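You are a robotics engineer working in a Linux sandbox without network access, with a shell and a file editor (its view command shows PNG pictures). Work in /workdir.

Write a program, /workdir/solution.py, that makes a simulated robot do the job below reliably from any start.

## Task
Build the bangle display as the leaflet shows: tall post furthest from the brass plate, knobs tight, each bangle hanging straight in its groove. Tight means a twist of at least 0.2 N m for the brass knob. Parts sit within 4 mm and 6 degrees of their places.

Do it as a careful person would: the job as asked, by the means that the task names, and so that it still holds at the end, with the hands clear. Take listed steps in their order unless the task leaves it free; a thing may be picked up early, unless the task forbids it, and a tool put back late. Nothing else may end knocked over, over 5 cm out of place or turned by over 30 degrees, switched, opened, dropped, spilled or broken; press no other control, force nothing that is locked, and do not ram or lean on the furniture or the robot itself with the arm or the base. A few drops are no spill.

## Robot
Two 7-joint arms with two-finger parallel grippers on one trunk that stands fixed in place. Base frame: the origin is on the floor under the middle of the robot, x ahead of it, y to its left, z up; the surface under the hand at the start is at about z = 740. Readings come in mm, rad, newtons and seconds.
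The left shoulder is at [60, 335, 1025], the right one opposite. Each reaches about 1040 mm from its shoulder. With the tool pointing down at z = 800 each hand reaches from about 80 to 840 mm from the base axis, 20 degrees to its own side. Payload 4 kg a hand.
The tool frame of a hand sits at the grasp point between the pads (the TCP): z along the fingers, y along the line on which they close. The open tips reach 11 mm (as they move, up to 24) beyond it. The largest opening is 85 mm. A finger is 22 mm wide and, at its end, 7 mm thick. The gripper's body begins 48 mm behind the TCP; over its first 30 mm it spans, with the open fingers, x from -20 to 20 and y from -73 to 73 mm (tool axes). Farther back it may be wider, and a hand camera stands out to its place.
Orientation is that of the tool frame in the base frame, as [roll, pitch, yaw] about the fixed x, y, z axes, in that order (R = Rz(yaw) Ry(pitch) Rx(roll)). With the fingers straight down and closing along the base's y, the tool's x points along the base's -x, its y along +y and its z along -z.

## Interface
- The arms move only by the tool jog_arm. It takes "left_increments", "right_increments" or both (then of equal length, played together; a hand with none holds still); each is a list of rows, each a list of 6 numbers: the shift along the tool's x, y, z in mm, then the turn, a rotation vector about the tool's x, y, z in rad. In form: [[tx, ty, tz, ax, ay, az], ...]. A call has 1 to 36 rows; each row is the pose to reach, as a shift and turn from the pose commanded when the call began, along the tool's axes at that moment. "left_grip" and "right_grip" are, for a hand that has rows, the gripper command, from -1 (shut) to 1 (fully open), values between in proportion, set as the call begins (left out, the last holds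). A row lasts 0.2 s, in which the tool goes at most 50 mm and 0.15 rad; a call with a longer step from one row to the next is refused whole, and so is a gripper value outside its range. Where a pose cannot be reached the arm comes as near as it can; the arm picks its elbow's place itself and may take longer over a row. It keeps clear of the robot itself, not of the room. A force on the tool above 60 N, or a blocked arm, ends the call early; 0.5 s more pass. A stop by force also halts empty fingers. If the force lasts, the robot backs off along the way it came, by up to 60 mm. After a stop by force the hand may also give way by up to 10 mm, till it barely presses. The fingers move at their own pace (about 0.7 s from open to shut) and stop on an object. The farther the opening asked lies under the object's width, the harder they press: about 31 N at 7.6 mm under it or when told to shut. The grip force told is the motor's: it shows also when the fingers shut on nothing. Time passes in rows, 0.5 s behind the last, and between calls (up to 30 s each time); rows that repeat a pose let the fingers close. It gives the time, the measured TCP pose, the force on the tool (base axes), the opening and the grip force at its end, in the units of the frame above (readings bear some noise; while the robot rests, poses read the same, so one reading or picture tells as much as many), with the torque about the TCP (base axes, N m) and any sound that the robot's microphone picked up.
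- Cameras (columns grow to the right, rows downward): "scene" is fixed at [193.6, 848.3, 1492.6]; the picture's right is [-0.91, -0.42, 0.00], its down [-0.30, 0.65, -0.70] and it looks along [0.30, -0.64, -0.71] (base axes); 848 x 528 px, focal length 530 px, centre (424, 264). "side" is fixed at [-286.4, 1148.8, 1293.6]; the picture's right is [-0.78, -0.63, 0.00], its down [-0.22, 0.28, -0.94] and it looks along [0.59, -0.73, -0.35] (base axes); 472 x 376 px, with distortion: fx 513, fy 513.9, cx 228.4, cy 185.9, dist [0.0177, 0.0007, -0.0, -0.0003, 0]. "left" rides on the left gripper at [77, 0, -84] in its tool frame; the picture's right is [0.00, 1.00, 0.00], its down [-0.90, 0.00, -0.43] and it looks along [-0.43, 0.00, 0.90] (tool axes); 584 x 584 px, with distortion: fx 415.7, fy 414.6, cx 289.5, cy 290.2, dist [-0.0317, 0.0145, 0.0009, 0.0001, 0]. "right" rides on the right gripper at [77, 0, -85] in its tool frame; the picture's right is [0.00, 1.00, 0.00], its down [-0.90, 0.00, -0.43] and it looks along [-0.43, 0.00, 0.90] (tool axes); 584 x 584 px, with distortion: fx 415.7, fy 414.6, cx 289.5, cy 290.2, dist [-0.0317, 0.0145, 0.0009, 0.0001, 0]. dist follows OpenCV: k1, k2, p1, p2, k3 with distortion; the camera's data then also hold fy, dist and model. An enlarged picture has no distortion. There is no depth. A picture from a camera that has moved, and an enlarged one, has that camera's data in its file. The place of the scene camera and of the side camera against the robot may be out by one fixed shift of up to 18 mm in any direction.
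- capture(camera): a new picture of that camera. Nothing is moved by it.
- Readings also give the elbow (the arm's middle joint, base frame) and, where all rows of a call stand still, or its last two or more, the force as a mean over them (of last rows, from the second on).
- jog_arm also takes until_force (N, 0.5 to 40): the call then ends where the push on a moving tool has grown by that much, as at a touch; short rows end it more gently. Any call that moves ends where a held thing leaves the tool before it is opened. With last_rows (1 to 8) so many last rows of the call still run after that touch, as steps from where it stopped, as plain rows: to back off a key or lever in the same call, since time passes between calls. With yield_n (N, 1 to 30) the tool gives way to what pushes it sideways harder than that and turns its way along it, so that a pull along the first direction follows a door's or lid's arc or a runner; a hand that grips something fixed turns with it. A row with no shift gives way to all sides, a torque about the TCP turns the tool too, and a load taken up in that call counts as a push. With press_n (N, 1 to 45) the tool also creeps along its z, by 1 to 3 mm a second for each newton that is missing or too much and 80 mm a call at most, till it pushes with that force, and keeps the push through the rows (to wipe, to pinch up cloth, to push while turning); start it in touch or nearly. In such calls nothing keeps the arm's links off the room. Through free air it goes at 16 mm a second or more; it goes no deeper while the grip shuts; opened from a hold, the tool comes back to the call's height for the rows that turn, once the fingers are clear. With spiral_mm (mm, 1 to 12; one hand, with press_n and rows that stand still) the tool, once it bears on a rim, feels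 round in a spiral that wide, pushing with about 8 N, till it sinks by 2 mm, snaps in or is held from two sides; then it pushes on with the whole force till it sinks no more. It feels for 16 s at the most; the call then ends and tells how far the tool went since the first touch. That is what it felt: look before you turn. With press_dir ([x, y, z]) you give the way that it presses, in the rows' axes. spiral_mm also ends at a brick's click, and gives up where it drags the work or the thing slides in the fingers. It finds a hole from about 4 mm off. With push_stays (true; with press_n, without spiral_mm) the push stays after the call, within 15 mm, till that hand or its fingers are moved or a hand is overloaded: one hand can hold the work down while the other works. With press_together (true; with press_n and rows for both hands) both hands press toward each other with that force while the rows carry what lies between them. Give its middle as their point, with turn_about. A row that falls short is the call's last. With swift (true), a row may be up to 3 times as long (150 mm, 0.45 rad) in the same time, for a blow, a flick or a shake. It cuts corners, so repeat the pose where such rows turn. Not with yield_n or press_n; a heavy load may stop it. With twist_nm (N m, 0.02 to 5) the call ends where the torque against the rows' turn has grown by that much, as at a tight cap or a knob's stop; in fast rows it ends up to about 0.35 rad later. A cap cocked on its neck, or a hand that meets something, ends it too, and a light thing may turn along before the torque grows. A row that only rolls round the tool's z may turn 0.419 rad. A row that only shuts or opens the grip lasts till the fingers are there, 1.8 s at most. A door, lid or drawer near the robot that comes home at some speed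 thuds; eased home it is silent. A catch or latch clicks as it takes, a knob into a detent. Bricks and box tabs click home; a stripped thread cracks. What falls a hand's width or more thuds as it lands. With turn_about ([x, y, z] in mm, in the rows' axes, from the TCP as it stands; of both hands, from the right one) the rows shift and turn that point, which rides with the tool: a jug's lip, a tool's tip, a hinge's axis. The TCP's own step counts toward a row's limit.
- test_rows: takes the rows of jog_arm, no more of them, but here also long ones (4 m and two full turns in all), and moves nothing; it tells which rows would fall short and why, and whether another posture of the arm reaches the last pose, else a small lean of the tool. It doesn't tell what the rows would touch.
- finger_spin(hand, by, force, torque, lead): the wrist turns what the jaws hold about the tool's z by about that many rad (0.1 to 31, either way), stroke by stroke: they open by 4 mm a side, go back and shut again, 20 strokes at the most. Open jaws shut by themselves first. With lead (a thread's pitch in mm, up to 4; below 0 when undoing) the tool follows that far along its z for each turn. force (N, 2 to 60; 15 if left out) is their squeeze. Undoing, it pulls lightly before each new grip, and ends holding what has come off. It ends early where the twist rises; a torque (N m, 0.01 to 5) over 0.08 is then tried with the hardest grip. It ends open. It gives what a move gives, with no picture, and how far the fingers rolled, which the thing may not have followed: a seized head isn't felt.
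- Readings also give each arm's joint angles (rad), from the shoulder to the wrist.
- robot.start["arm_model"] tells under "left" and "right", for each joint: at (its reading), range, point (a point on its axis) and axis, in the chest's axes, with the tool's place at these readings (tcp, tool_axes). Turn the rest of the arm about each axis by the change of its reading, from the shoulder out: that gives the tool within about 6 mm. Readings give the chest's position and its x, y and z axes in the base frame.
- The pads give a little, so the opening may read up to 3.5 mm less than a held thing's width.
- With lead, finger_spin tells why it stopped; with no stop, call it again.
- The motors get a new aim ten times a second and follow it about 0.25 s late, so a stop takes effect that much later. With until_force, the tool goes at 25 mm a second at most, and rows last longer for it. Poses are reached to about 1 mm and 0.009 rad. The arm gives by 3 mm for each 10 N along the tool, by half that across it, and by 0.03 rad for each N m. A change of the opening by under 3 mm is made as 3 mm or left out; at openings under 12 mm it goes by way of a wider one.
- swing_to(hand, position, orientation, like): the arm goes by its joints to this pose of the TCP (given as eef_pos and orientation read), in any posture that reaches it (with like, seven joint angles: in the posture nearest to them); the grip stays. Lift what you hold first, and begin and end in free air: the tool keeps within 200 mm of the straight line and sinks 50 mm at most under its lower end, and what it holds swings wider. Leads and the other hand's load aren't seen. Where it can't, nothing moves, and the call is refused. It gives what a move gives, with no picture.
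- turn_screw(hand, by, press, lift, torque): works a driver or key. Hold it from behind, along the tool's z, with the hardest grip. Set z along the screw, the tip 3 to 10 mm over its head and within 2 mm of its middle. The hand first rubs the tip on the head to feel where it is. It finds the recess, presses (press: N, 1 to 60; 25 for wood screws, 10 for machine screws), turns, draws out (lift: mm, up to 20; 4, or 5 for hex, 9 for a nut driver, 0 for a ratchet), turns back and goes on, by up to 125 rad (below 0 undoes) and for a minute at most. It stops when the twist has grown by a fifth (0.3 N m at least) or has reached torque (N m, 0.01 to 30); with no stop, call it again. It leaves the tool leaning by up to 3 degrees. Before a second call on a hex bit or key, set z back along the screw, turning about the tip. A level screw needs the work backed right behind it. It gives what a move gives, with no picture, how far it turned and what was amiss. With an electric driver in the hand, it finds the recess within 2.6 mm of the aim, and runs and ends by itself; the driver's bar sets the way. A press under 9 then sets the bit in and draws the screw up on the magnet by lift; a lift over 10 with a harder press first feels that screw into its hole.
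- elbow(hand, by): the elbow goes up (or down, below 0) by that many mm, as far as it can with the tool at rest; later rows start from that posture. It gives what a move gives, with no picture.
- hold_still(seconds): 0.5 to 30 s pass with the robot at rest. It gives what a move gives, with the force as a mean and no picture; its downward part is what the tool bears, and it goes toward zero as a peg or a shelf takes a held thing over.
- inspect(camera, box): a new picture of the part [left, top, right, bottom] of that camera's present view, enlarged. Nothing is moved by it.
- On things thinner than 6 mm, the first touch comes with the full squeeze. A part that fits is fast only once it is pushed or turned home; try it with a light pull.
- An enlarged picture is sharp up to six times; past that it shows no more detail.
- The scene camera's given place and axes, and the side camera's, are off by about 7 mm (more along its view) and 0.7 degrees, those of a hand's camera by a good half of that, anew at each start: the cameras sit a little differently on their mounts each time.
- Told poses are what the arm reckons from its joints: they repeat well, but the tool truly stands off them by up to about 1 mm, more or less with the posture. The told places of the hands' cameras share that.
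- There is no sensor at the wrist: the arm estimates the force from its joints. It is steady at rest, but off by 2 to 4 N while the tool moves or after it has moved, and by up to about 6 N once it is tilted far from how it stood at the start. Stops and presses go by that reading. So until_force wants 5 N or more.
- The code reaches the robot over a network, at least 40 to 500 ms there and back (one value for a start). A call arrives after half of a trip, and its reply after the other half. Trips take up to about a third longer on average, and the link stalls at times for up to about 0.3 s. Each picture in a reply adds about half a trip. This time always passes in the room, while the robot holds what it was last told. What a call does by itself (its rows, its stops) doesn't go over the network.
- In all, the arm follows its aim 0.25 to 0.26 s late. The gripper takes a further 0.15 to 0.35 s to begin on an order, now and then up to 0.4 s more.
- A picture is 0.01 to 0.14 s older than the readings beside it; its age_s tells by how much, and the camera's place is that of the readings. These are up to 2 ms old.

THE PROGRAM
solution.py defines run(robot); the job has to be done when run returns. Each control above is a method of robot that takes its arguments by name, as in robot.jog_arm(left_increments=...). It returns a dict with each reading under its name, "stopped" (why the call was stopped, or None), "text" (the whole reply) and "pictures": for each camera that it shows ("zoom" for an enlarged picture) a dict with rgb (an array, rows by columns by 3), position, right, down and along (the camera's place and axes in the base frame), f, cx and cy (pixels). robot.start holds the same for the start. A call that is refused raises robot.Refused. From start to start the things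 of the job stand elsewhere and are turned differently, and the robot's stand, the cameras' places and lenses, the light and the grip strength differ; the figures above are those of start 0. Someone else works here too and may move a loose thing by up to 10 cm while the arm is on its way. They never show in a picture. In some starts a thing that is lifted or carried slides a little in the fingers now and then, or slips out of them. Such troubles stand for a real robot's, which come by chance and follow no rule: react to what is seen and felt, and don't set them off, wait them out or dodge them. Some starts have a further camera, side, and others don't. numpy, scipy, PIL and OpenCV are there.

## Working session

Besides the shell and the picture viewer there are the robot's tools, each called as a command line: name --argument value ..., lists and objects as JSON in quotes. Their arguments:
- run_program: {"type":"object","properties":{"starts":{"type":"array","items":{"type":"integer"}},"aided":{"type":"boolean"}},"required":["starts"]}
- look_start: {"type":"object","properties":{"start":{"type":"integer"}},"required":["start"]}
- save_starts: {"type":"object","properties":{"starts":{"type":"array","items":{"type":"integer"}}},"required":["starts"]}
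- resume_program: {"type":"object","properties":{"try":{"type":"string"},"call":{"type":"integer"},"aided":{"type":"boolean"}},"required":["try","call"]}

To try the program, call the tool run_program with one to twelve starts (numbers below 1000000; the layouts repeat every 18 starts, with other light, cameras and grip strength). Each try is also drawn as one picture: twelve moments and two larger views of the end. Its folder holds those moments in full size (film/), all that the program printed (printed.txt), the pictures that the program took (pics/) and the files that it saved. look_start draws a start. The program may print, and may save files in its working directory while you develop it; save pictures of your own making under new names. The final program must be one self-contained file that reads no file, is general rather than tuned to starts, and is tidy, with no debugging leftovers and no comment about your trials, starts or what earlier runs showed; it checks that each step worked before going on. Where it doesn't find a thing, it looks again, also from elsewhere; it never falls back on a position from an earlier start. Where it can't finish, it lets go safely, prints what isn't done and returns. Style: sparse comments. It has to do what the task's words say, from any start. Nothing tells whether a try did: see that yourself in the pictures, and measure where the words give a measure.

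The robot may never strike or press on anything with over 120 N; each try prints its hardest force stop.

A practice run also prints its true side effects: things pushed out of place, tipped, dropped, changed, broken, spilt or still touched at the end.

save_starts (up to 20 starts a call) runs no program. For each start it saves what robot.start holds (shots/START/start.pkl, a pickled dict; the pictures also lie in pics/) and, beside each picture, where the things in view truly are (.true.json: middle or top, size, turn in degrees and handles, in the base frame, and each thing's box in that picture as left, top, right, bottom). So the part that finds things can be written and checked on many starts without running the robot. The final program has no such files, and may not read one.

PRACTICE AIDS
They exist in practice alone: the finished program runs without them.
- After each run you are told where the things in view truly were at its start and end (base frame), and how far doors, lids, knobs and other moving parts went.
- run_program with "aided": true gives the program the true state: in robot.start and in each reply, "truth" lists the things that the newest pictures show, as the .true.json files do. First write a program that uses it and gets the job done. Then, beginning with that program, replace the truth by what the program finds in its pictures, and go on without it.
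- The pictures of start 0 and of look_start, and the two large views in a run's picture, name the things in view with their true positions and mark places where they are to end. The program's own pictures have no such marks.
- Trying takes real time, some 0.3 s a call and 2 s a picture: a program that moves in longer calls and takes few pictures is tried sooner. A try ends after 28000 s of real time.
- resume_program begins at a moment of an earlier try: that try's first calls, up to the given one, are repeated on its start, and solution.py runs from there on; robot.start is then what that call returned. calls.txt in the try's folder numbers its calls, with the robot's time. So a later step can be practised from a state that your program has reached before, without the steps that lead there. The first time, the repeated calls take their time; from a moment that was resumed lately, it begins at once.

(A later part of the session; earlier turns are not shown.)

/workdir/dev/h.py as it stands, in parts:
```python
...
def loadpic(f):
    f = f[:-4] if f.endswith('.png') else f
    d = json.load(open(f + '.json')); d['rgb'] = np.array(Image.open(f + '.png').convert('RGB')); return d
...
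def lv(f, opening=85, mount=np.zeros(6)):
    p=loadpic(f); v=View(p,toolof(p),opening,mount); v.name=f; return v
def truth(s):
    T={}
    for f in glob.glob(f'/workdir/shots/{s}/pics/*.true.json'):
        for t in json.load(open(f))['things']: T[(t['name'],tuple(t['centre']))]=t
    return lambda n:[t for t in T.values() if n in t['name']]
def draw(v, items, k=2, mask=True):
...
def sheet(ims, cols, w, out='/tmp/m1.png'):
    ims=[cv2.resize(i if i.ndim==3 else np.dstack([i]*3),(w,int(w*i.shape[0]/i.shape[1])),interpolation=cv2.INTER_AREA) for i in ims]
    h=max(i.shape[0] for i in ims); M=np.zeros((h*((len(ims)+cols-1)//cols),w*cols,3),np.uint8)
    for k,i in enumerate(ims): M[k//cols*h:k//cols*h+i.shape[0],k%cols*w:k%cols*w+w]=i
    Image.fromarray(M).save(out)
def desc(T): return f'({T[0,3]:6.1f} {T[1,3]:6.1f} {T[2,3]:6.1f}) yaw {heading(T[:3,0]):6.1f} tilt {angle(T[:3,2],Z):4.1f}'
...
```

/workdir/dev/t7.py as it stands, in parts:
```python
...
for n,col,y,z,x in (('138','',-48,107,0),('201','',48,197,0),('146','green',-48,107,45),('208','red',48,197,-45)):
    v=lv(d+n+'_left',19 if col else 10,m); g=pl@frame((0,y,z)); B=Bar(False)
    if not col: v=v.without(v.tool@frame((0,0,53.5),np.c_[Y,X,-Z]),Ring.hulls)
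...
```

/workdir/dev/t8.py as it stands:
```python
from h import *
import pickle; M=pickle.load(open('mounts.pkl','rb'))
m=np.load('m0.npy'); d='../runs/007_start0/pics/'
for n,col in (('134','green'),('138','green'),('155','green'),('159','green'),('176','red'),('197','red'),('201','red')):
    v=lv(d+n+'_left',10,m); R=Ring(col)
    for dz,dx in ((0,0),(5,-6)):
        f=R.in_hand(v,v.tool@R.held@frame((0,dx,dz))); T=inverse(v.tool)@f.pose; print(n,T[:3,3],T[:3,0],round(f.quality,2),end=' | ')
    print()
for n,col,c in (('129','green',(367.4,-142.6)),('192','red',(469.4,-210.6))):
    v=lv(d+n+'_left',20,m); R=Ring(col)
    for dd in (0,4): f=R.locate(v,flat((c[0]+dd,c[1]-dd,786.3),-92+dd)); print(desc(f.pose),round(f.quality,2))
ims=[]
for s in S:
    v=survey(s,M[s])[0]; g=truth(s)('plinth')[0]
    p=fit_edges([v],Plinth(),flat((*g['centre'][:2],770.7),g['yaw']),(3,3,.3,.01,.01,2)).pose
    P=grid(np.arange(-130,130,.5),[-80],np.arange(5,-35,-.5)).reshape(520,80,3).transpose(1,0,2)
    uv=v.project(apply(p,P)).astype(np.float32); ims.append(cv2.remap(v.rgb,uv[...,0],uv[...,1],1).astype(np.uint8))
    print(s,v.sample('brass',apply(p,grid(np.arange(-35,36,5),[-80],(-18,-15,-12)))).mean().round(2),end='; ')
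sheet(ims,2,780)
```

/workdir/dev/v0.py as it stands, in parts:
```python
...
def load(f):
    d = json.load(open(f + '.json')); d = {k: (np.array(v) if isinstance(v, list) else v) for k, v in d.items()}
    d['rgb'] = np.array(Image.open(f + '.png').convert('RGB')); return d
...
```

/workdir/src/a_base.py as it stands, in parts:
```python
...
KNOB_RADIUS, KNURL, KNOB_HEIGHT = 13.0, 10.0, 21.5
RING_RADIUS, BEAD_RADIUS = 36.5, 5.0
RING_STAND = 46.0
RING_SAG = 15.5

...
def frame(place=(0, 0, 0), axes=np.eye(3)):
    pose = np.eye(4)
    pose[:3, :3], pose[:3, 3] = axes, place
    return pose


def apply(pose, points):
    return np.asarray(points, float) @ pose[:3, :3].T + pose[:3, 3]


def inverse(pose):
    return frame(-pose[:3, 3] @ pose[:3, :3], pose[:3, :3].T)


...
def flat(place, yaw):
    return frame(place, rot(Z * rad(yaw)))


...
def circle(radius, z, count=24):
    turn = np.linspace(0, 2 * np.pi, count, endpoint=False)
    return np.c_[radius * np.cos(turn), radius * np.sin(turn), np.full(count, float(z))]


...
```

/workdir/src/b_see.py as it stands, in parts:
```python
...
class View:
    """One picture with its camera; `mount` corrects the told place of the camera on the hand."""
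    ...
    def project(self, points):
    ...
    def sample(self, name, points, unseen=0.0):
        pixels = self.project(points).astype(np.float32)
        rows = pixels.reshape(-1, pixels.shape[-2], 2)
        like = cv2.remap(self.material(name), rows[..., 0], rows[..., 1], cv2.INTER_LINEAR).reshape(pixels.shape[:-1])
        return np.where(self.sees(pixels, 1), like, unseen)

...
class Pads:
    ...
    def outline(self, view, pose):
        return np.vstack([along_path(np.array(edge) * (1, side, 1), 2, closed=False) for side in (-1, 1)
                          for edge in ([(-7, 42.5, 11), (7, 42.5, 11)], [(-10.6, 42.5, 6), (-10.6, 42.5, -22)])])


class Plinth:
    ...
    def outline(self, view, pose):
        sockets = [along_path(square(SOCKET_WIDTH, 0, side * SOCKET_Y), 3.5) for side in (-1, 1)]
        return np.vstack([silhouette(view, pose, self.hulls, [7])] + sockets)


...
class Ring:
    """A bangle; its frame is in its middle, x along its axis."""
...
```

View /tmp/m1.png

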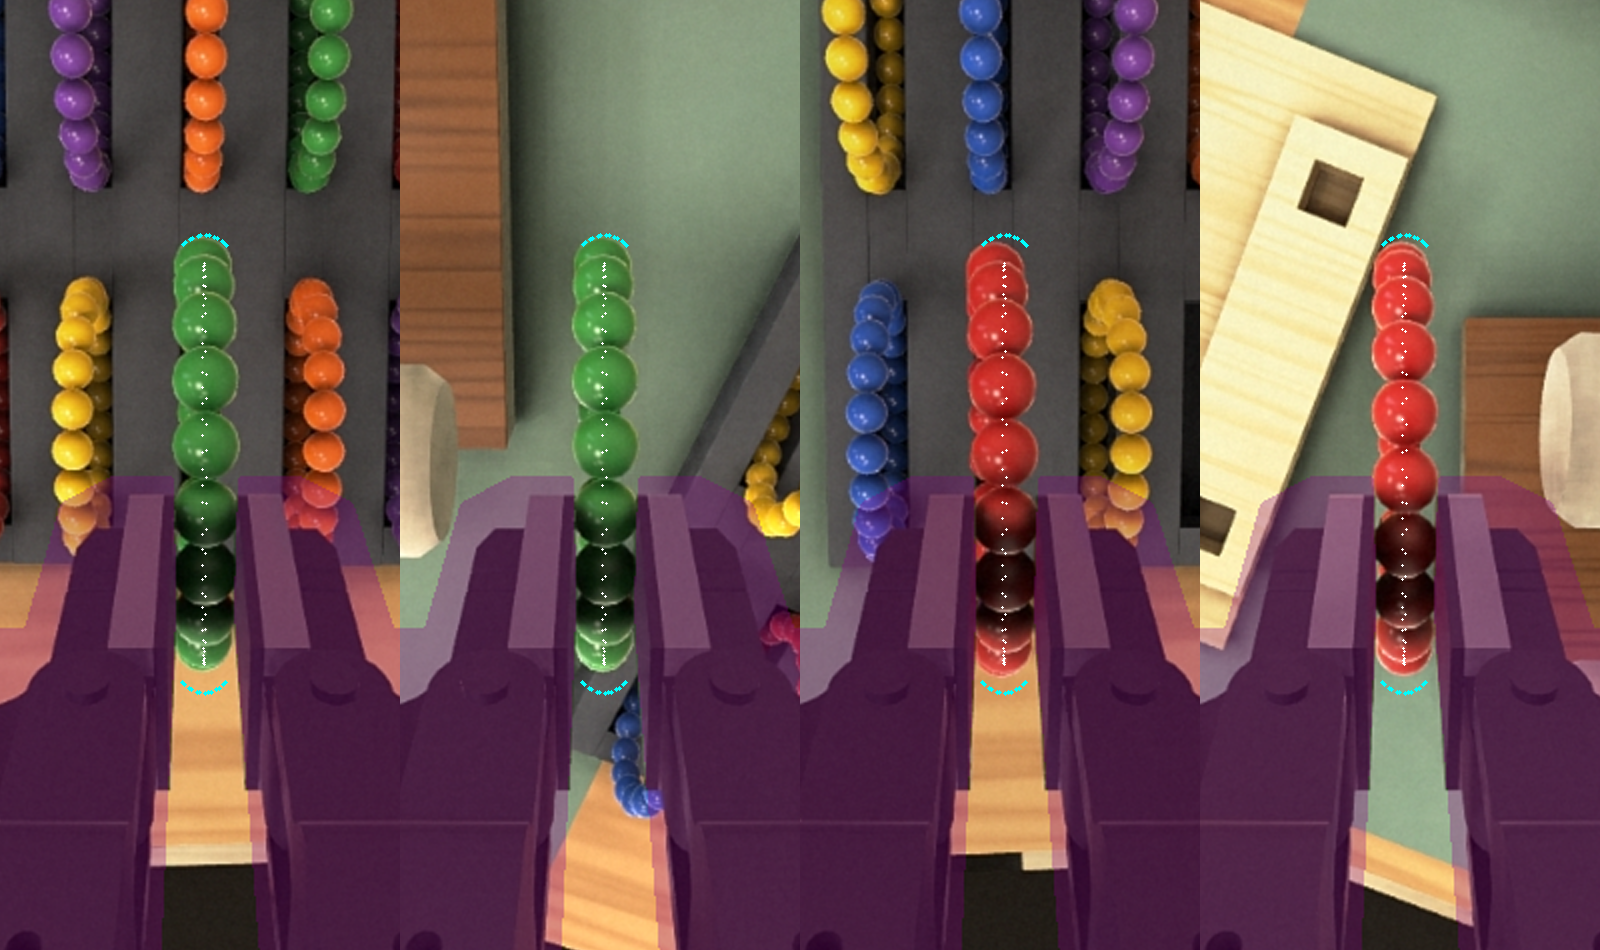

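```bash
cd /workdir/dev && python3 - <<'E'
from h import *
for s in (0,1,5): print(truth(s)('bangle')[0])
print(json.load(open('../shots/0/pics/'+sorted(__import__('os').listdir('../shots/0/pics'))[-1])).keys())
m=np.load('m0.npy'); d='../runs/007_start0/pics/'
# bead positions: detect ends along mid-line
for n,col in (('134','green'),('138','green'),('155','green'),('159','green'),('176','red'),('180','red'),('197','red'),('201','red')):
    v=lv(d+n+'_left',10,m)
    eye=apply(inverse(v.tool),v.eye)
    a=np.radians(np.arange(0,70,.05))
    P=eye+150*np.c_[-np.sin(a),0*a,np.cos(a)]; P[:,1]=0
    like=np.max([v.sample(col,apply(v.tool,P+Y*k),0) for k in (-1,0,1)],0)
    on=np.flatnonzero(like>.5); mid=np.degrees(a[on])
    gaps=np.flatnonzero(np.diff(mid)>1)
    print(n,eye,mid[0],mid[-1],[(mid[g].round(1),mid[g+1].round(1)) for g in gaps])
E
grep -n "" ../runs/007_start0/calls.txt | sed -n 120,150p | cut -c1-200
```

```text
{'name': 'green chunky bangle', 'centre': [368.0, -141.0, 786.0], 'size': [10.0, 83.0, 83.0], 'yaw': -92.0, 'tilt': 1, 'foot_top_z': [744.0, 828.0]}
{'name': 'green chunky bangle', 'centre': [456.0, -185.0, 786.0], 'size': [10.0, 83.0, 83.0], 'yaw': -85.0, 'tilt': 1, 'foot_top_z': [744.0, 828.0]}
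{'name': 'green chunky bangle', 'centre': [400.0, -133.0, 786.0], 'size': [10.0, 83.0, 83.0], 'yaw': -90.0, 'tilt': 1, 'foot_top_z': [744.0, 828.0]}
dict_keys(['time_s', 'things'])
134 [ 71.5   -1.54 -84.71] 12.200000000000001 41.25 []
138 [ 71.5   -1.54 -84.71] 12.200000000000001 41.25 []
155 [ 71.5   -1.54 -84.71] 12.55 41.45 [(np.float64(37.4), np.float64(38.7))]
159 [ 71.5   -1.54 -84.71] 12.4 41.5 [(np.float64(34.2), np.float64(35.3))]
176 [ 71.5   -1.54 -84.71] 12.65 41.650000000000006 [(np.float64(36.6), np.float64(37.8))]
180 [ 71.5   -1.54 -84.71] 12.65 41.6 [(np.float64(36.7), np.float64(37.8))]
197 [ 71.5   -1.54 -84.71] 12.700000000000003 41.6 [(np.float64(37.5), np.float64(38.8))]
201 [ 71.5   -1.54 -84.71] 12.600000000000001 41.550000000000004 []
120:120 568.3 s jog_arm
121:121 570.3 s jog_arm
122:122 570.6 s capture
123:123 572.1 s jog_arm
124:124 573.7 s jog_arm
125:125 574.0 s capture
126:126 575.9 s jog_arm
127:127 576.2 s capture
128:128 578.5 s jog_arm
129:129 581.9 s jog_arm
130:130 583.9 s jog_arm
131:131 584.1 s capture
132:132 586.3 s jog_arm
133:133 587.6 s jog_arm
134:134 587.9 s capture
135:135 589.5 s jog_arm
136:136 589.7 s capture
137:137 591.3 s jog_arm
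138:138 591.5 s capture
139:139 593.5 s jog_arm
140:140 595.9 s jog_arm
141:141 597.9 s jog_arm
142:142 598.1 s capture
143:143 599.9 s jog_arm
144:144 601.5 s jog_arm
145:145 601.7 s capture
146:146 603.7 s jog_arm
147:147 604.0 s capture
148:148 606.1 s jog_arm
149:149 608.2 s jog_arm
150:150 609.8 s jog_arm
```

```bash
cd /workdir/dev && python3 - <<'E'
from h import *
m=np.load('m0.npy'); d='../runs/007_start0/pics/'
ims=[]
for n,col,c,o in (('129','green',(367.4,-142.6),20),('132','green',(367.4,-142.6),20),('134','green',(367.4,-142.6),10),('192','red',(469.4,-210.6),20),('195','red',(469.4,-210.6),20)):
    v=lv(d+n+'_left',o,m)
    print(n,desc(v.tool), apply(inverse(v.tool),(*c,786.3)))
    P=flat((*c,786.3),-92); R=Ring(col)
    im=draw(v,[(R,P)],2,mask=False)
    rows=R.outline(v,P)
    for u in v.project(apply(P,rows[:,:3])): cv2.circle(im,tuple(((u+.5)*2).astype(int).tolist()),1,(0,255,255),-1)
    ims.append(im[150:1000,434:734])
sheet(ims,5,300)
E
sed -n 1,40p ../runs/007_start0/printed.txt | cut -c1-260
```

```text
129 ( 335.1 -141.7  874.7) yaw   -2.2 tilt 160.0 [ 0.17 -0.45 94.09]
132 ( 348.0 -142.9  836.6) yaw   -1.8 tilt 160.1 [ 1.1  -0.92 53.91]
134 ( 348.3 -143.3  917.4) yaw   -1.8 tilt 160.1 [-26.71  -1.38 129.77]
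192 ( 422.1 -210.5  867.8) yaw   -2.1 tilt 150.0 [ 0.26 -1.64 94.23]
195 ( 442.3 -210.3  833.4) yaw   -1.6 tilt 150.1 [-0.02 -0.44 54.36]
['stopped', 'text', 'clock', 'left_eef_pos', 'left_orientation', 'left_contact_force', 'left_ft_torque', 'left_opening', 'left_gripper_force', 'left_joint angles', 'left_elbow', 'right_eef_pos', 'right_orientation', 'right_contact_force', 'right_ft_torque', 'r
swing left [ 420 -100 1100] err [ 0.   0.  -0.4] [ 0.002 -0.001  0.002] None [ 1.49  0.46  0.7   1.26  0.04  1.22 -0.86] 0.0 [1.489, 0.463, 0.695, 1.264, 0.037, 1.22, -0.862] dt 7.9
go left [ 349.1 -142.  1080. ] err [-0.4 -0.2  0.3] [-0.     0.003 -0.004] None [1.564, 0.506, 0.648, 1.215, -0.009, 1.306, -0.976] [1.5, -0.7, -0.4] 19.5
go left [ 335.4 -141.5  873.9] err [ 0.3  0.6 -0.1] [-0.002  0.002  0.005] None [1.587, 0.695, 0.595, 1.623, -0.082, 0.75, -1.042] [2.8, -1.3, -1.4] 19.5
go left [ 349.1 -142.   836.3] err [-0.5 -0.3 -0.1] [ 0.002 -0.    -0.004] None [1.541, 0.764, 0.565, 1.632, -0.108, 0.672, -1.031] [1.6, -0.9, -0.4] 19.5
rel [0, 0, 0] {} dt 1.6 -> [348.7, -142.2, 836.2] [-3.141, -0.349, -0.031] F [1.6, -0.8, -0.3] T [0.16, 0.18, 0.0] o 9.9 31.0 None {}
rel [0, 0, 80] {} dt 2.2 -> [348.7, -142.4, 917.0] [-3.141, -0.349, -0.031] F [1.6, -0.8, -1.2] T [0.1, 0.19, -0.1] o 9.9 30.5 None {}
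go left [ 349.1 -142.  1120. ] err [ 1.3  1.  -0.1] [-0.001  0.002 -0.   ] None [1.541, 0.501, 0.649, 1.093, -0.01, 1.431, -0.953] [1.5, 0.0, -0.8] 9.9
go left [ 455.8   13.5 1120. ] err [-0.1 -0.6 -0.9] [ 0.003 -0.004  0.005] None [1.166, 0.459, 0.707, 1.127, -0.154, 1.55, -0.915] [0.6, -1.0, -0.7] 9.9
go left [455.8  13.5 929.7] err [-0.3 -0.9  0.1] [-0.    -0.004 -0.003] None [1.196, 0.583, 0.681, 1.581, -0.25, 1.005, -0.883] [1.4, 0.1, -1.2] 9.9
go left [413.3 118.2 929.7] err [0.4 0.5 0.1] [ 0.     0.005 -0.003] None [1.204, 0.367, 0.731, 1.923, -0.138, 0.833, -0.82] [1.6, -1.1, -1.4] 9.9
go left [413.3 118.2 919.7] err [ 0.3 -0.6 -0.3] [-0.    -0.006  0.005] None [1.182, 0.386, 0.714, 1.934, -0.161, 0.808, -0.794] [1.0, -1.1, -0.2] 9.9
rel [0, 0, 0] {} dt 1.8 -> [413.6, 117.6, 919.5] [3.141, -0.171, 0.38] F [0.9, -1.2, -0.1] T [0.26, 0.14, -0.08] o 19.2 0.0 None {}
rel [-6.43560033 -2.61322631 39.39231012] {} dt 1.8 -> [406.5, 115.4, 958.5] [3.141, -0.171, 0.38] F [0.9, -1.4, 0.4] T [0.31, 0.08, -0.18] o 19.2 0.1 None {}
go left [ 406.5  115.4 1120. ] err [-0.2 -0.4  0.3] [-0.001 -0.     0.   ] None [1.297, 0.175, 0.78, 1.485, 0.012, 1.424, -0.911] [1.9, -0.5, -1.2] 19.2
go left [ 443.7 -177.7 1080. ] err [ 1.  -0.3 -0.7] [ 0.006 -0.002  0.   ] None [1.457, 0.654, 0.672, 1.051, 0.026, 1.222, -0.93] [2.3, -0.9, -1.5] 19.2
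go left [ 423.7 -177.   867. ] err [ 0.7  0.4 -0.2] [-0.002  0.001  0.   ] None [1.524, 0.836, 0.63, 1.471, 0.012, 0.681, -1.101] [2.5, -0.3, -0.8] 19.2
go left [ 443.7 -177.7  832.3] err [-0.1 -0.3 -0.1] [-0.002 -0.001  0.   ] None [1.473, 0.902, 0.604, 1.457, -0.003, 0.618, -1.091] [1.5, -1.2, -2.1] 19.2
rel [0, 0, 0] {} dt 1.6 -> [443.4, -178.0, 832.5] [3.14, -0.525, -0.035] F [1.6, -1.0, -1.9] T [0.27, 0.08, -0.02] o 9.9 30.7 None {}
rel [0, 0, 80] {} dt 2.2 -> [443.6, -178.1, 913.0] [3.14, -0.525, -0.035] F [2.4, -0.4, -2.2] T [0.27, 0.25, -0.13] o 9.9 30.8 None {}
go left [ 443.7 -177.7 1120. ] err [ 0.   0.4 -0.1] [0. 0. 0.] None [1.426, 0.634, 0.644, 0.942, 0.042, 1.328, -0.911] [0.0, -1.1, -1.5] 9.9
go left [ 345.5  309.7 1120. ] err [-0.4  0.1 -0.5] [ 0.001 -0.004 -0.003] None [1.244, -0.183, 0.99, 1.709, 0.15, 1.538, -0.656] [1.0, -1.4, -0.6] 9.9
go left [345.5 309.7 930.5] err [ 0.1 -0.   0.1] [-0.002  0.006 -0.001] None [1.065, 0.162, 1.141, 2.192, -0.19, 0.885, -0.195] [1.7, -1.1, -0.1] 9.9
go left [388.  205.  930.5] err [-0.3 -0.6 -0.4] [ 0.002 -0.004 -0.   ] None [1.129, 0.346, 0.995, 2.005, -0.351, 0.976, -0.346] [1.1, -0.4, -1.6] 9.9
go left [388.  205.  920.5] err [0.6 0.2 0.4] [ 0.002 -0.002 -0.001] None [1.122, 0.37, 1.0, 2.021, -0.382, 0.953, -0.312] [0.2, -0.4, -0.9] 9.9
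rel [0, 0, 0] {} dt 1.9 -> [388.7, 205.1, 921.0] [-3.14, 0.002, 0.386] F [0.3, -0.4, -0.9] T [-0.07, 0.02, -0.02] o 19.2 0.0 None {}
rel [-0. -0. 40.] {} dt 1.8 -> [388.1, 205.2, 960.7] [-3.14, 0.002, 0.386] F [1.1, -1.2, 0.6] T [0.15, 0.15, -0.11] o 19.2 0.1 None {}
go left [ 388.1  205.2 1120. ] err [-0.5  0.3  0.3] [-0.     0.002 -0.   ] None [1.326, 0.12, 1.114, 1.553, -0.108, 1.536, -0.597] [0.9, -1.9, -1.0] 19.2
go left [ 352.1  -80.  1080. ] err [-1.3  0.2 -0.2] [-0.003  0.002  0.003] None [1.721, 0.4, 0.878, 1.435, -0.04, 1.213, -0.871] [1.8, -1.2, -0.9] 19.2
go left [338.4 -79.5 873.9] err [ 0.5 -0.   0.8] [ 0.001 -0.     0.002] None [1.662, 0.628, 0.749, 1.824, -0.192, 0.648, -0.878] [1.1, -1.2, -1.2] 19.2
go left [352.1 -80.  836.3] err [-0.2  0.2 -0.7] [ 0.001 -0.     0.002] None [1.588, 0.7, 0.686, 1.84, -0.234, 0.55, -0.843] [1.5, -2.0, -1.1] 19.2
rel [0, 0, 0] {} dt 1.6 -> [351.8, -79.9, 835.8] [-3.14, -0.349, -0.037] F [1.5, -1.9, -1.1] T [0.4, 0.24, 0.06] o 9.9 30.9 None {}
rel [0, 0, 80] {} dt 2.2 -> [351.7, -79.8, 916.5] [-3.14, -0.349, -0.039] F [0.8, -1.2, -1.0] T [0.23, 0.1, -0.2] o 9.9 30.5 None {}
go left [ 352.1  -80.  1120. ] err [0.6 1.  0. ] [ 0.001 -0.    -0.002] None [1.696, 0.386, 0.873, 1.316, -0.03, 1.337, -0.857] [0.7, -0.8, -1.6] 9.9
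go left [ 528.6   43.  1120. ] err [-0.3  0.7 -1. ] [ 0.001  0.001 -0.002] None [1.398, 0.503, 1.007, 1.292, -0.012, 1.223, -0.909] [1.1, 0.8, -1.0] 9.9
go left [ 528.6   43.  1013.3] err [-0.5 -0.2 -0.5] [ 0.002  0.    -0.002] None [1.41, 0.586, 0.981, 1.539, -0.061, 0.934, -0.951] [0.6, 0.3, -2.6] 9.9
go left [ 486.1  147.7 1013.3] err [ 0.1 -0.3 -0.2] [-0.    -0.005 -0.   ] None [1.534, 0.356, 1.112, 1.869, 0.11, 0.773, -0.955] [0.8, 0.8, -2.8] 9.9
go left [ 486.1  147.7 1003.3] err [ 0.2 -0.4 -0.4] [-0.001 -0.001 -0.   ] None [1.529, 0.372, 1.107, 1.894, 0.105, 0.735, -0.962] [2.1, -0.3, -2.1] 9.9
rel [0, 0, 0] {} dt 2.1 -> [486.3, 147.2, 1003.2] [3.14, -0.523, 0.386] F [2.1, -0.2, -2.0] T [0.38, 0.08, 0.13] o 19.2 0.0 None {}
rel [-18.53057262  -7.52448526  34.64101615] {} dt 1.8 -> [467.4, 140.3, 1038.1] [3.138, -0.523, 0.386] F [2.0, -0.5, -2.4] T [0.33, 0.02, -0.04] o 19.2 0.1 None {}
```

View /tmp/m1.png

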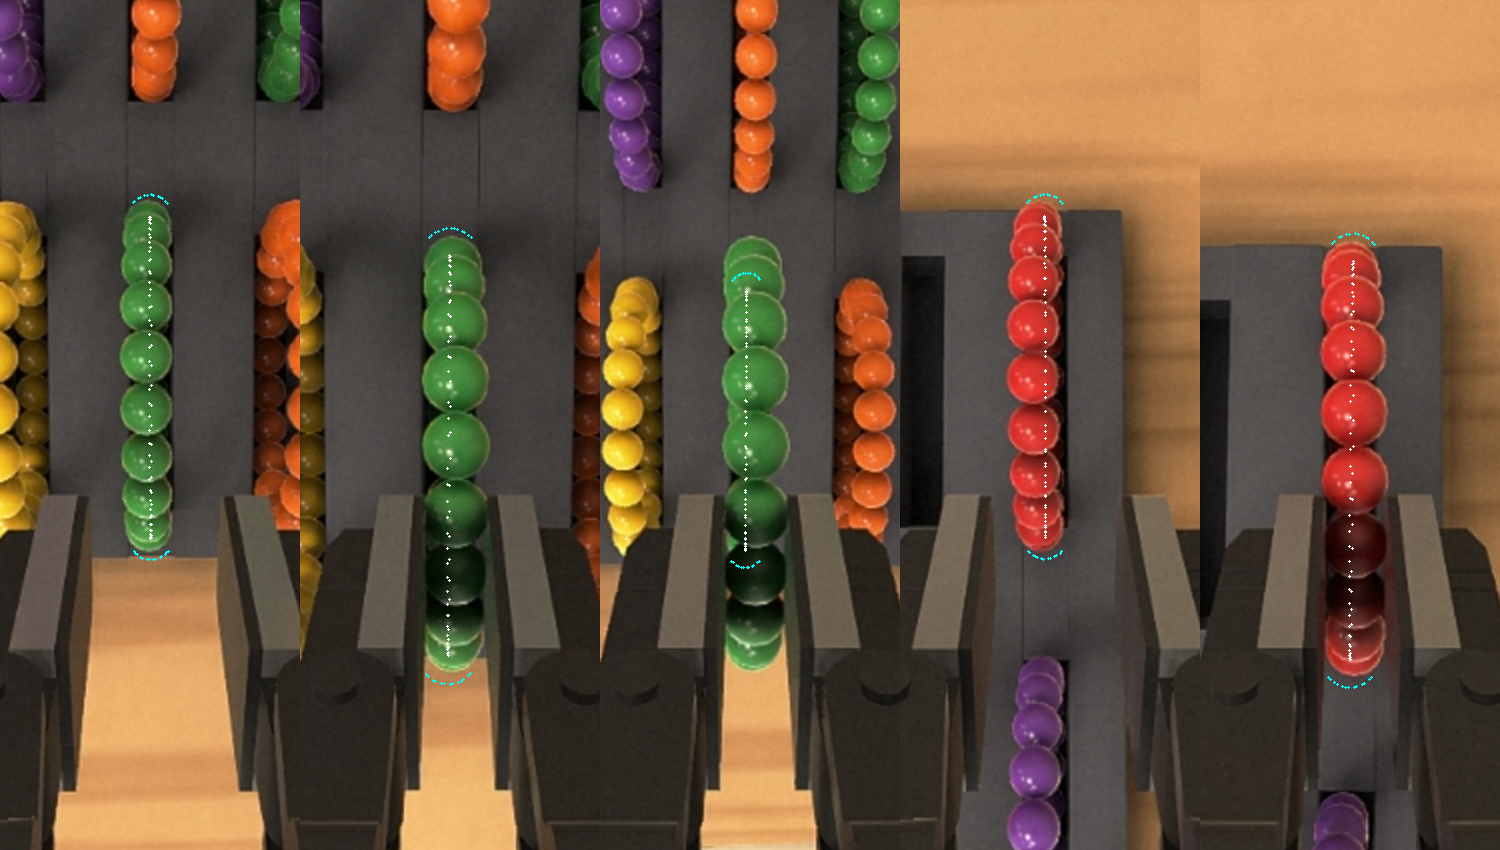

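```bash
cd /workdir && sed -i 's/RING_RADIUS, BEAD_RADIUS = 36.5, 5.0/RING_RADIUS, BEAD_RADIUS = 35.0, 5.0/; s/RING_SAG = 15.5/RING_SAG = 15.0/' src/a_base.py && cd dev && sed -i 's/B=Bar(False)/B=Bar()/' t7.py && python3 t8.py && python3 t7.py
```

```text
134 [ 0.08 -0.44 56.5 ] [-0.  1.  0.] 0.78 | 134 [ 0.14 -0.53 56.33] [-0.  1.  0.] 0.74 | 
138 [ 0.25 -0.27 55.74] [0. 1. 0.] 0.78 | 138 [ 0.29 -0.37 55.64] [-0.  1.  0.] 0.75 | 
155 [ 0.12 -0.55 55.16] [-0.  1.  0.] 0.77 | 155 [ 0.17 -0.63 55.01] [-0.  1.  0.] 0.72 | 
159 [ 0.06 -0.35 55.13] [0. 1. 0.] 0.8 | 159 [ 0.09 -0.39 55.09] [0. 1. 0.] 0.75 | 
176 [-0.49 -0.88 55.89] [0.01 1.   0.  ] 0.85 | 176 [-0.21 -0.92 55.54] [0.01 1.   0.  ] 0.81 | 
197 [-0.52 -0.28 55.55] [0. 1. 0.] 0.82 | 197 [-0.48 -0.35 55.47] [0. 1. 0.] 0.78 | 
201 [-0.28 -0.19 56.1 ] [0. 1. 0.] 0.79 | 201 [-0.16 -0.25 55.91] [0. 1. 0.] 0.75 | 
( 367.7 -142.0  786.2) yaw  -92.0 tilt  0.5 0.92
( 367.7 -142.0  786.2) yaw  -91.8 tilt  0.6 0.92
( 469.6 -209.1  786.1) yaw  -91.6 tilt  0.0 0.96
( 469.6 -209.2  786.1) yaw  -91.3 tilt  0.2 0.96
1 0.79; 3 0.48; 4 0.06; 5 0.15; 6 0.89; 7 0.03; 8 0.79; 11 0.17; 13 0.38; 14 0.33; 1 11 mean [-1.39 -0.33 -0.2   0.94] sd [0.69 0.71 0.81 0.05] minq 0.79 2nd 0.82 3rd 0.71 0.5
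3 11 mean [ 0.3   0.66 -0.34  0.9 ] sd [0.55 0.85 1.   0.08] minq 0.68 2nd 0.77 3rd 0.72 0.5
4 11 mean [0.06 0.59 0.31 0.94] sd [0.79 0.64 0.69 0.03] minq 0.87 2nd 0.78 3rd 0.71 0.5
5 11 mean [-0.18 -0.95 -0.21  0.94] sd [0.62 0.81 0.88 0.04] minq 0.84 2nd 0.76 3rd 0.72 0.5
6 11 mean [-1.3   1.41  0.05  0.94] sd [0.38 0.85 0.76 0.04] minq 0.86 2nd 0.76 3rd 0.7 0.6
7 11 mean [-0.25 -0.33 -0.1   0.92] sd [0.52 0.63 0.9  0.06] minq 0.78 2nd 0.74 3rd 0.72 0.6
8 11 mean [-1.84 -0.97  0.21  0.93] sd [0.63 0.85 1.02 0.06] minq 0.75 2nd 0.81 3rd 0.71 0.5
11 11 mean [-0.7  -0.38  0.27  0.93] sd [0.34 0.54 0.85 0.06] minq 0.77 2nd 0.74 3rd 0.72 0.5
13 11 mean [-0.17 -0.16  0.29  0.93] sd [0.38 0.76 0.9  0.04] minq 0.85 2nd 0.81 3rd 0.72 0.5
14 11 mean [-1.43 -0.51 -0.42  0.93] sd [0.58 0.79 0.89 0.06] minq 0.77 2nd 0.75 3rd 0.72 0.5
134 [ 1.33 -0.37 54.59] [-0.  1.  0.] 0.78 0.1
138 [ 1.26 -0.28 55.02] [0.   1.   0.01] 0.8 0.1
197 [-0.23 -0.29 54.85] [0.01 1.   0.  ] 0.83 0.1
201 [-0.03 -0.22 55.16] [0.01 1.   0.01] 0.82 0.0
138 bar (  -0.5    0.5   -0.2) yaw   -0.9 tilt  0.1 0.94
201 bar (  -0.3    0.8    0.7) yaw   -1.7 tilt  0.3 0.97
146 bar (  -0.0    0.4   -0.7) yaw   -0.8 tilt  0.1 0.76
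    [ 45.72  -0.19 -15.62] [1.   0.01 0.03] 0.87
208 bar (  -0.1    0.8    0.6) yaw   -1.7 tilt  0.2 0.72
    [-44.81   0.84 -15.21] [1.   0.02 0.  ] 0.88
```

```bash
cd /workdir/dev && cat > t10.py <<'E'
from h import *
ims=[]
for s in range(18):
    f=glob.glob(f'../shots/{s}/pics/*scene.png')[0]; p=loadpic(f)
    v=View(p,frame((0,0,5000)),85,np.zeros(6))
    xs=np.arange(900,200,-2.5); ys=np.arange(720,-380,-2.5)
    P=np.stack(np.meshgrid(xs,ys,[740.],indexing='ij'),-1)[:,:,0]
    uv=v.project(P).astype(np.float32); im=cv2.remap(v.rgb,uv[...,0],uv[...,1],1).astype(np.uint8)
    px=lambda q:(int((720-q[1])/2.5),int((900-q[0])/2.5))
    for t in truth(s)('post'): cv2.circle(im,px(t['centre']),4,(255,0,0),-1)
    cv2.putText(im,str(s),(5,25),0,.9,(255,0,0),2)
    ims.append(im)
sheet(ims,4,440)
E
python3 t10.py
```

```text
(no output)
```

View /tmp/m1.png

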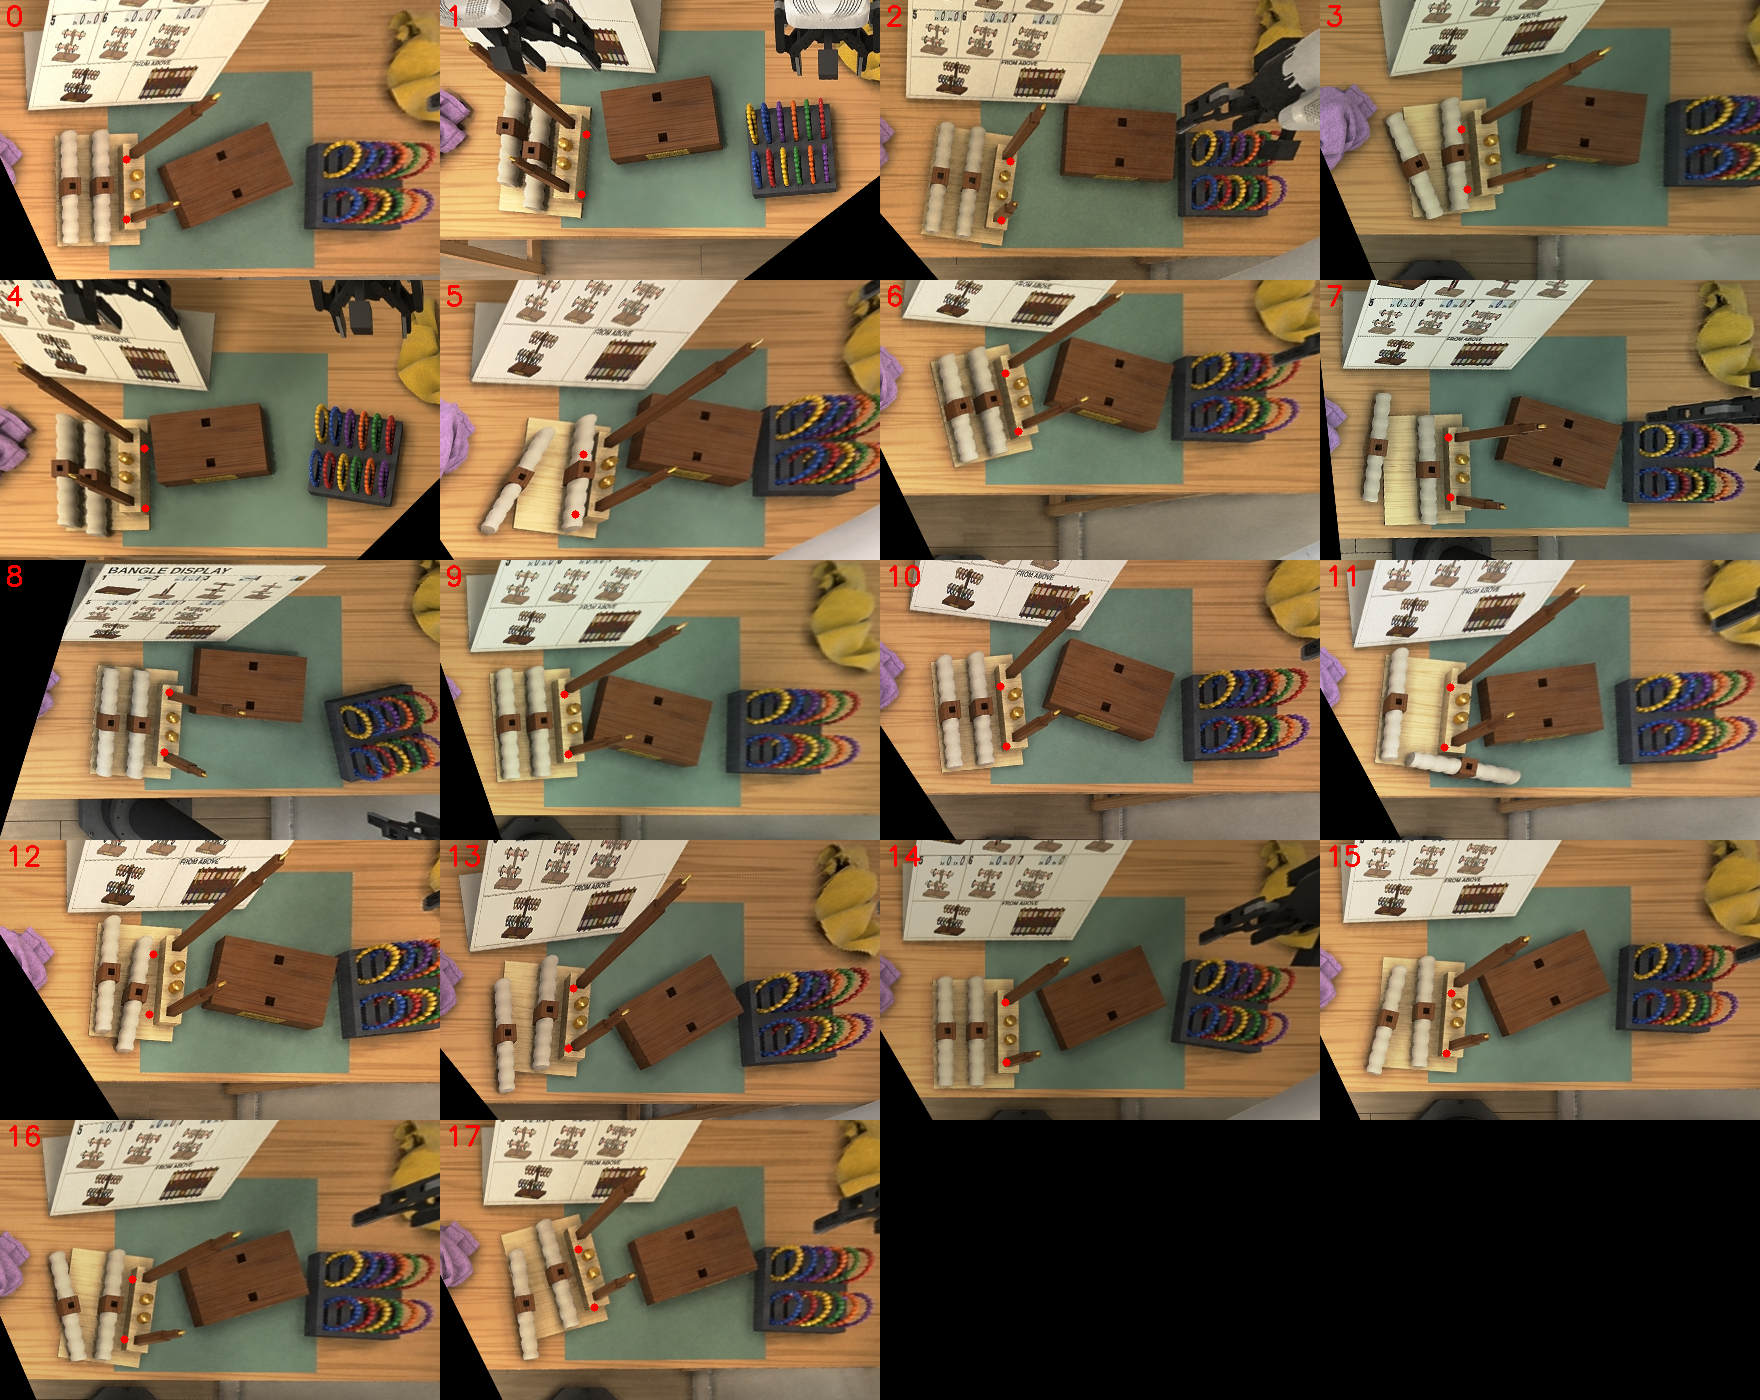

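```bash
cd /workdir && grep -v "^go\|^swing" runs/006_start0/printed.txt | cut -c1-330 | sed -e 's/\[-*3.14[0-9]*, [-0-9.]*, /[/' | head -70; python3 - <<'E'
import pickle,numpy as np
for s in range(18):
    d=pickle.load(open(f'shots/{s}/start.pkl','rb')); print(s,d['left_eef_pos'],d['left_joint angles'][6],d['right_eef_pos'],end=' | ')
print(d['arm_model']['left']['range'])
E
```

```text
[array([ 261., -394., 1389.]), array([ 158., -357., 1433.]), array([  43., -334., 1445.]), array([ -72., -327., 1424.]), array([-178., -335., 1372.])] [ 267.13731927 -328.57219112 1475.18458535]
clock: 3.8
left_eef_pos: [427.5, 169.8, 1096.6]
left_orientation: [3.142]
left_contact_force: [1.8, -0.8, -0.7]
left_ft_torque: [0.12, 0.28, 0.02]
left_opening: 85.1
left_gripper_force: 0.0
left_joint angles: [-0.068, 0.267, -0.637, 1.44, 0.157, 1.487, 2.576]
left_elbow: [166.7, 344.2, 1431.9]
right_eef_pos: [267.1, -328.8, 1474.8]
right_orientation: [2.356, 0.768, 2.182]
right_contact_force: [-3.1, 1.8, -2.6]
right_ft_torque: [-0.25, -0.5, -0.08]
right_opening: 85.1
right_gripper_force: 0.0
right_joint angles: [0.009, -0.597, 0.002, 1.197, 0.003, 1.506, 2.508]
right_elbow: [-176.9, -338.0, 1373.0]
chest position: [-0.0, -0.0, 1024.7]
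chest axes: [[1.0, -0.0001, 0.0], [0.0001, 1.0, 0.0], [0.0, 0.0, 1.0]]
rel [0, 0, 0] {} dt 1.6 -> [351.5, 402.5, 885.6] [-1.553] F [0.2, -1.7, -0.7] T [0.08, -0.01, 0.07] o 14.1 30.9 None {}
rel [0, 0, 60] {} dt 2.1 -> [351.2, 402.3, 946.2] [-1.555] F [0.3, -1.2, -1.2] T [-0.02, 0.07, -0.02] o 14.1 31.0 None {}
rel [0, 0, -35] {'until_force': 6} dt 2.4 -> [404.7, 163.6, 906.4] [3.138, -0.005, -1.187] F [-0.3, -0.9, -0.9] T [0.12, -0.19, -0.03] o 14.1 30.7 stopped in row 4 (left hand): the force on the tool changed by as much as was asked; the commanded pose now lies on the row's line, as far along as the tool got {'stopped in row 4 (le
rel [0, 0, 0] {'press_n': 12, 'spiral_mm': 4} dt 18.8 -> [405.7, 164.6, 882.9] [-1.203] F [1.9, -3.6, 4.3] T [0.03, -0.14, 0.06] o 14.1 30.6 None {'the left tool went since the first touch': [-0.1, 0.9, -1.7]}
rel [0, 0, 0] {} dt 1.8 -> [405.5, 164.6, 882.9] [-1.203] F [0.7, -0.7, -2.0] T [0.23, 0.08, -0.02] o 30.1 0.1 None {}
rel [0, 0, 0] {} dt 1.6 -> [500.1, 404.3, 976.3] [-1.552] F [1.1, -1.9, -0.1] T [0.18, 0.05, -0.12] o 14.1 30.5 None {}
rel [0, 0, 60] {} dt 2.2 -> [499.8, 404.6, 1035.7] [-1.552] F [0.4, -2.1, -0.6] T [0.32, -0.1, -0.17] o 14.1 31.3 None {}
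rel [0, 0, -35] {'until_force': 6} dt 4.3 -> [494.4, 199.3, 975.1] [-3.138, 0.004, -1.185] F [1.7, -0.8, 0.4] T [0.08, 0.29, 0.09] o 14.1 30.6 stopped in row 13 (left hand): the force on the tool changed by as much as was asked; the commanded pose now lies on the row's line, as far along as the tool got {'stopped in row 13 (left
rel [0, 0, 0] {} dt 1.3 -> [493.6, 199.1, 975.3] [-3.138, 0.004, -1.185] F [1.5, -1.4, 0.1] T [0.23, 0.21, 0.19] o 30.1 0.0 None {}
rel [0, 0, 0] {} dt 2.0 -> [425.4, 477.8, 776.2] [3.138, -0.005, 0.014] F [0.9, -0.9, -0.4] T [0.14, 0.21, -0.06] o 40.0 30.2 None {}
rel [0, 0, -70] {'until_force': 6} dt 5.3 -> [405.3, 163.3, 889.4] [-1.187] F [-0.4, -1.0, 0.4] T [0.15, 0.01, -0.09] o 40.0 30.9 stopped in row 22 (left hand): the force on the tool changed by as much as was asked; the commanded pose now lies on the row's line, as far along as the tool got {'stopped in row 22 (l
rel [0, 0, 0] {} dt 1.4 -> [405.3, 163.3, 889.4] [-1.187] F [-0.2, -1.2, -0.1] T [0.13, -0.04, -0.09] o 50.6 0.0 None {}
rel [0, 0, 0] {} dt 2.1 -> [424.5, 552.2, 776.3] [-3.138, 0.002, 0.021] F [-0.3, -0.9, 0.0] T [0.05, -0.05, -0.11] o 40.0 30.8 None {}
rel [0, 0, -70] {'until_force': 6} dt 5.3 -> [493.6, 199.9, 979.5] [-3.138, 0.003, -1.184] F [0.8, 0.3, -1.2] T [-0.13, 0.13, 0.01] o 40.0 30.4 stopped in row 23 (left hand): the force on the tool changed by as much as was asked; the commanded pose now lies on the row's line, as far along as the tool got {'stopped in row 23 (lef
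rel [0, 0, 0] {} dt 1.4 -> [493.4, 199.8, 979.5] [-3.138, 0.003, -1.184] F [0.7, 0.1, -1.6] T [-0.16, 0.16, 0.0] o 50.6 0.0 None {}
rel [0, 0, 0] {} dt 1.9 -> [403.9, 402.0, 796.0] [0.018] F [2.2, -1.8, -1.0] T [0.3, 0.25, -0.13] o 25.9 30.9 None {}
rel [0, 0, -25] {'until_force': 5} dt 4.3 -> [405.7, 164.4, 926.6] [1.223] F [2.6, -1.1, 0.4] T [0.03, 0.43, -0.12] o 25.9 31.2 stopped in row 13 (left hand): the force on the tool changed by as much as was asked; the commanded pose now lies on the row's line, as far along as the tool got {'stopped in row 13 (left
rel [0, 0, 0] {'press_n': 6} dt 7.0 -> [405.9, 164.7, 926.1] [-3.137, -0.003, -2.279] F [2.4, -1.5, 5.0] T [0.21, 0.31, 0.03] o 25.9 30.5 None {}
rel [0, 0, 0] {} dt 1.8 -> [405.5, 164.8, 926.2] [-3.135, -0.004, -2.279] F [2.0, -1.5, -1.1] T [0.17, 0.25, 0.0] o 33.9 0.0 None {}
rel [0, 0, 0] {} dt 2.8 -> [406.2, 165.3, 922.6] [-3.135, 0.002, -0.077] F [0.6, -1.3, -0.6] T [0.1, 0.21, -0.08] o 33.9 0.2 None {}
spin 63.5 -> [404.3, 165.8, 920.3] [-3.133, 0.017, -3.046] F [0.7, 0.1, -0.6] T [-0.08, 0.21, -0.11] o 38.7 0.0 None {'fingers rolled': 15.533, 'strokes': 6}
[0.005, 0.374, -0.576, 1.915, 0.26, 0.906, 2.339]
spin 61.8 -> [404.1, 165.4, 921.2] [1.838] F [1.4, -1.1, -0.3] T [0.14, 0.23, -0.15] o 37.8 0.1 None {'fingers rolled': 13.963, 'strokes': 5}
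[-0.426, 0.885, -1.538, 1.892, 0.918, 1.326, 3.067]
spin 40.6 -> [405.6, 166.7, 921.5] [-3.122, 0.009, -2.747] F [1.3, -0.7, -0.5] T [0.03, 0.2, -0.04] o 37.8 0.0 the twist at the wrist rose to the torque asked for {'fingers rolled': 5.411, 'strokes': 4}
[-0.311, 0.539, -1.07, 1.901, 0.557, 1.014, 1.747]
rel [0, 0, 0] {} dt 1.8 -> [405.6, 166.7, 921.5] [-3.122, 0.009, -2.747] F [1.4, -0.8, -0.5] T [0.04, 0.2, -0.04] o 45.4 0.0 None {}
rel [0, 0, 0] {} dt 1.8 -> [448.2, 402.4, 796.3] [0.017] F [1.0, -1.2, -0.2] T [0.07, -0.02, -0.04] o 25.9 30.8 None {}
rel [0, 0, -25] {'until_force': 5} dt 4.1 -> [494.8, 199.5, 1017.1] [1.225] F [1.5, -1.2, 0.7] T [0.11, 0.36, -0.13] o 25.9 31.0 stopped in row 12 (left hand): the force on the tool changed by as much as was asked; the commanded pose now lies on the row's line, as far along as the tool got {'stopped in row 12 (left h
spin 8.2 -> [494.3, 199.5, 1017.0] [-3.138, 0.002, -0.278] F [2.0, -0.5, 0.3] T [0.08, 0.27, -0.13] o 39.0 0.0 None {'fingers rolled': 1.501, 'strokes': 2}
[0.209, 0.377, -0.119, 1.487, 0.049, 1.283, -0.058]
spin 66.7 -> [494.8, 200.9, 1015.9] [-3.131, 0.005, 2.347] F [1.3, -1.0, 0.0] T [-0.01, 0.23, -0.04] o 39.0 0.0 None {'fingers rolled': 16.232, 'strokes': 6}
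[-0.421, 0.7, -1.299, 1.468, 0.663, 1.471, 3.063]
spin 61.1 -> [496.8, 202.9, 1015.2] [-3.121, -0.003, 2.351] F [0.9, -0.3, -0.3] T [0.07, 0.01, -0.04] o 39.0 0.0 None {'fingers rolled': 12.566, 'strokes': 5}
[-0.417, 0.712, -1.297, 1.45, 0.663, 1.489, 3.068]
spin 54.0 -> [496.9, 203.4, 1015.4] [3.13, -0.019, -2.0] F [0.9, -0.5, 0.2] T [0.06, 0.1, -0.01] o 39.7 0.1 the twist at the wrist rose to the torque asked for {'fingers rolled': 8.098, 'strokes': 5}
[-0.178, 0.476, -0.702, 1.456, 0.29, 1.332, 1.461]
rel [0, 0, 0] {} dt 1.8 -> [496.9, 203.4, 1015.4] [3.13, -0.019, -2.0] F [0.9, -0.6, 0.3] T [0.08, 0.1, -0.01] o 44.8 0.1 None {}
0 [427.5, 169.8, 1096.6] 2.574 [500.5, -211.3, 990.9] | 1 [515.8, 172.0, 1009.9] 2.522 [477.3, -260.2, 1049.5] | 2 [434.1, 152.2, 1053.6] 2.587 [491.6, -231.8, 1010.8] | 3 [537.3, 81.5, 1007.1] 2.473 [484.4, -247.2, 1001.7] | 4 [529.9, 119.8, 1023.2] 2.496 [476.3, -261.3, 1073.7] | 5 [504.2, 202.4, 1029.6] 2.62 [489.6, -236.7, 1069.9] | 6 [527.3, 130.6, 1029.0] 2.438 [469.4, -275.0, 1079.5] | 7 [516.2, 168.9, 1002.1] 2.499 [514.2, -358.6, 1078.8] | 8 [374.7, 28.0, 1020.7] 2.353 [503.0, -445.4, 1031.3] | 9 [444.0, 119.1, 1059.3] 2.4 [402.2, -222.6, 1092.1] | 10 [433.0, 153.8, 1085.3] 2.545 [494.5, -225.8, 1054.4] | 11 [525.3, 140.8, 997.3] 2.482 [497.7, -217.9, 1002.6] | 12 [536.9, 82.7, 1002.1] 2.452 [472.9, -267.7, 1050.3] | 13 [445.2, 115.0, 1040.3] 2.438 [458.4, -292.7, 1067.5] | 14 [530.6, 118.0, 992.4] 2.485 [480.1, -254.2, 992.2] | 15 [445.7, 114.2, 1088.2] 2.503 [407.7, -212.8, 1091.1] | 16 [511.8, 182.7, 1024.4] 2.485 [487.8, -239.3, 1052.0] | 17 [444.9, 116.2, 1067.9] 2.519 [513.5, -359.3, 989.8] | [[-3.05433, 3.05433], [-2.19911, 2.19911], [-3.05433, 3.05433], [0.03491, 2.53073], [-3.05433, 3.05433], [-2.04204, 2.04204], [-3.05433,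 3.05433]]
```

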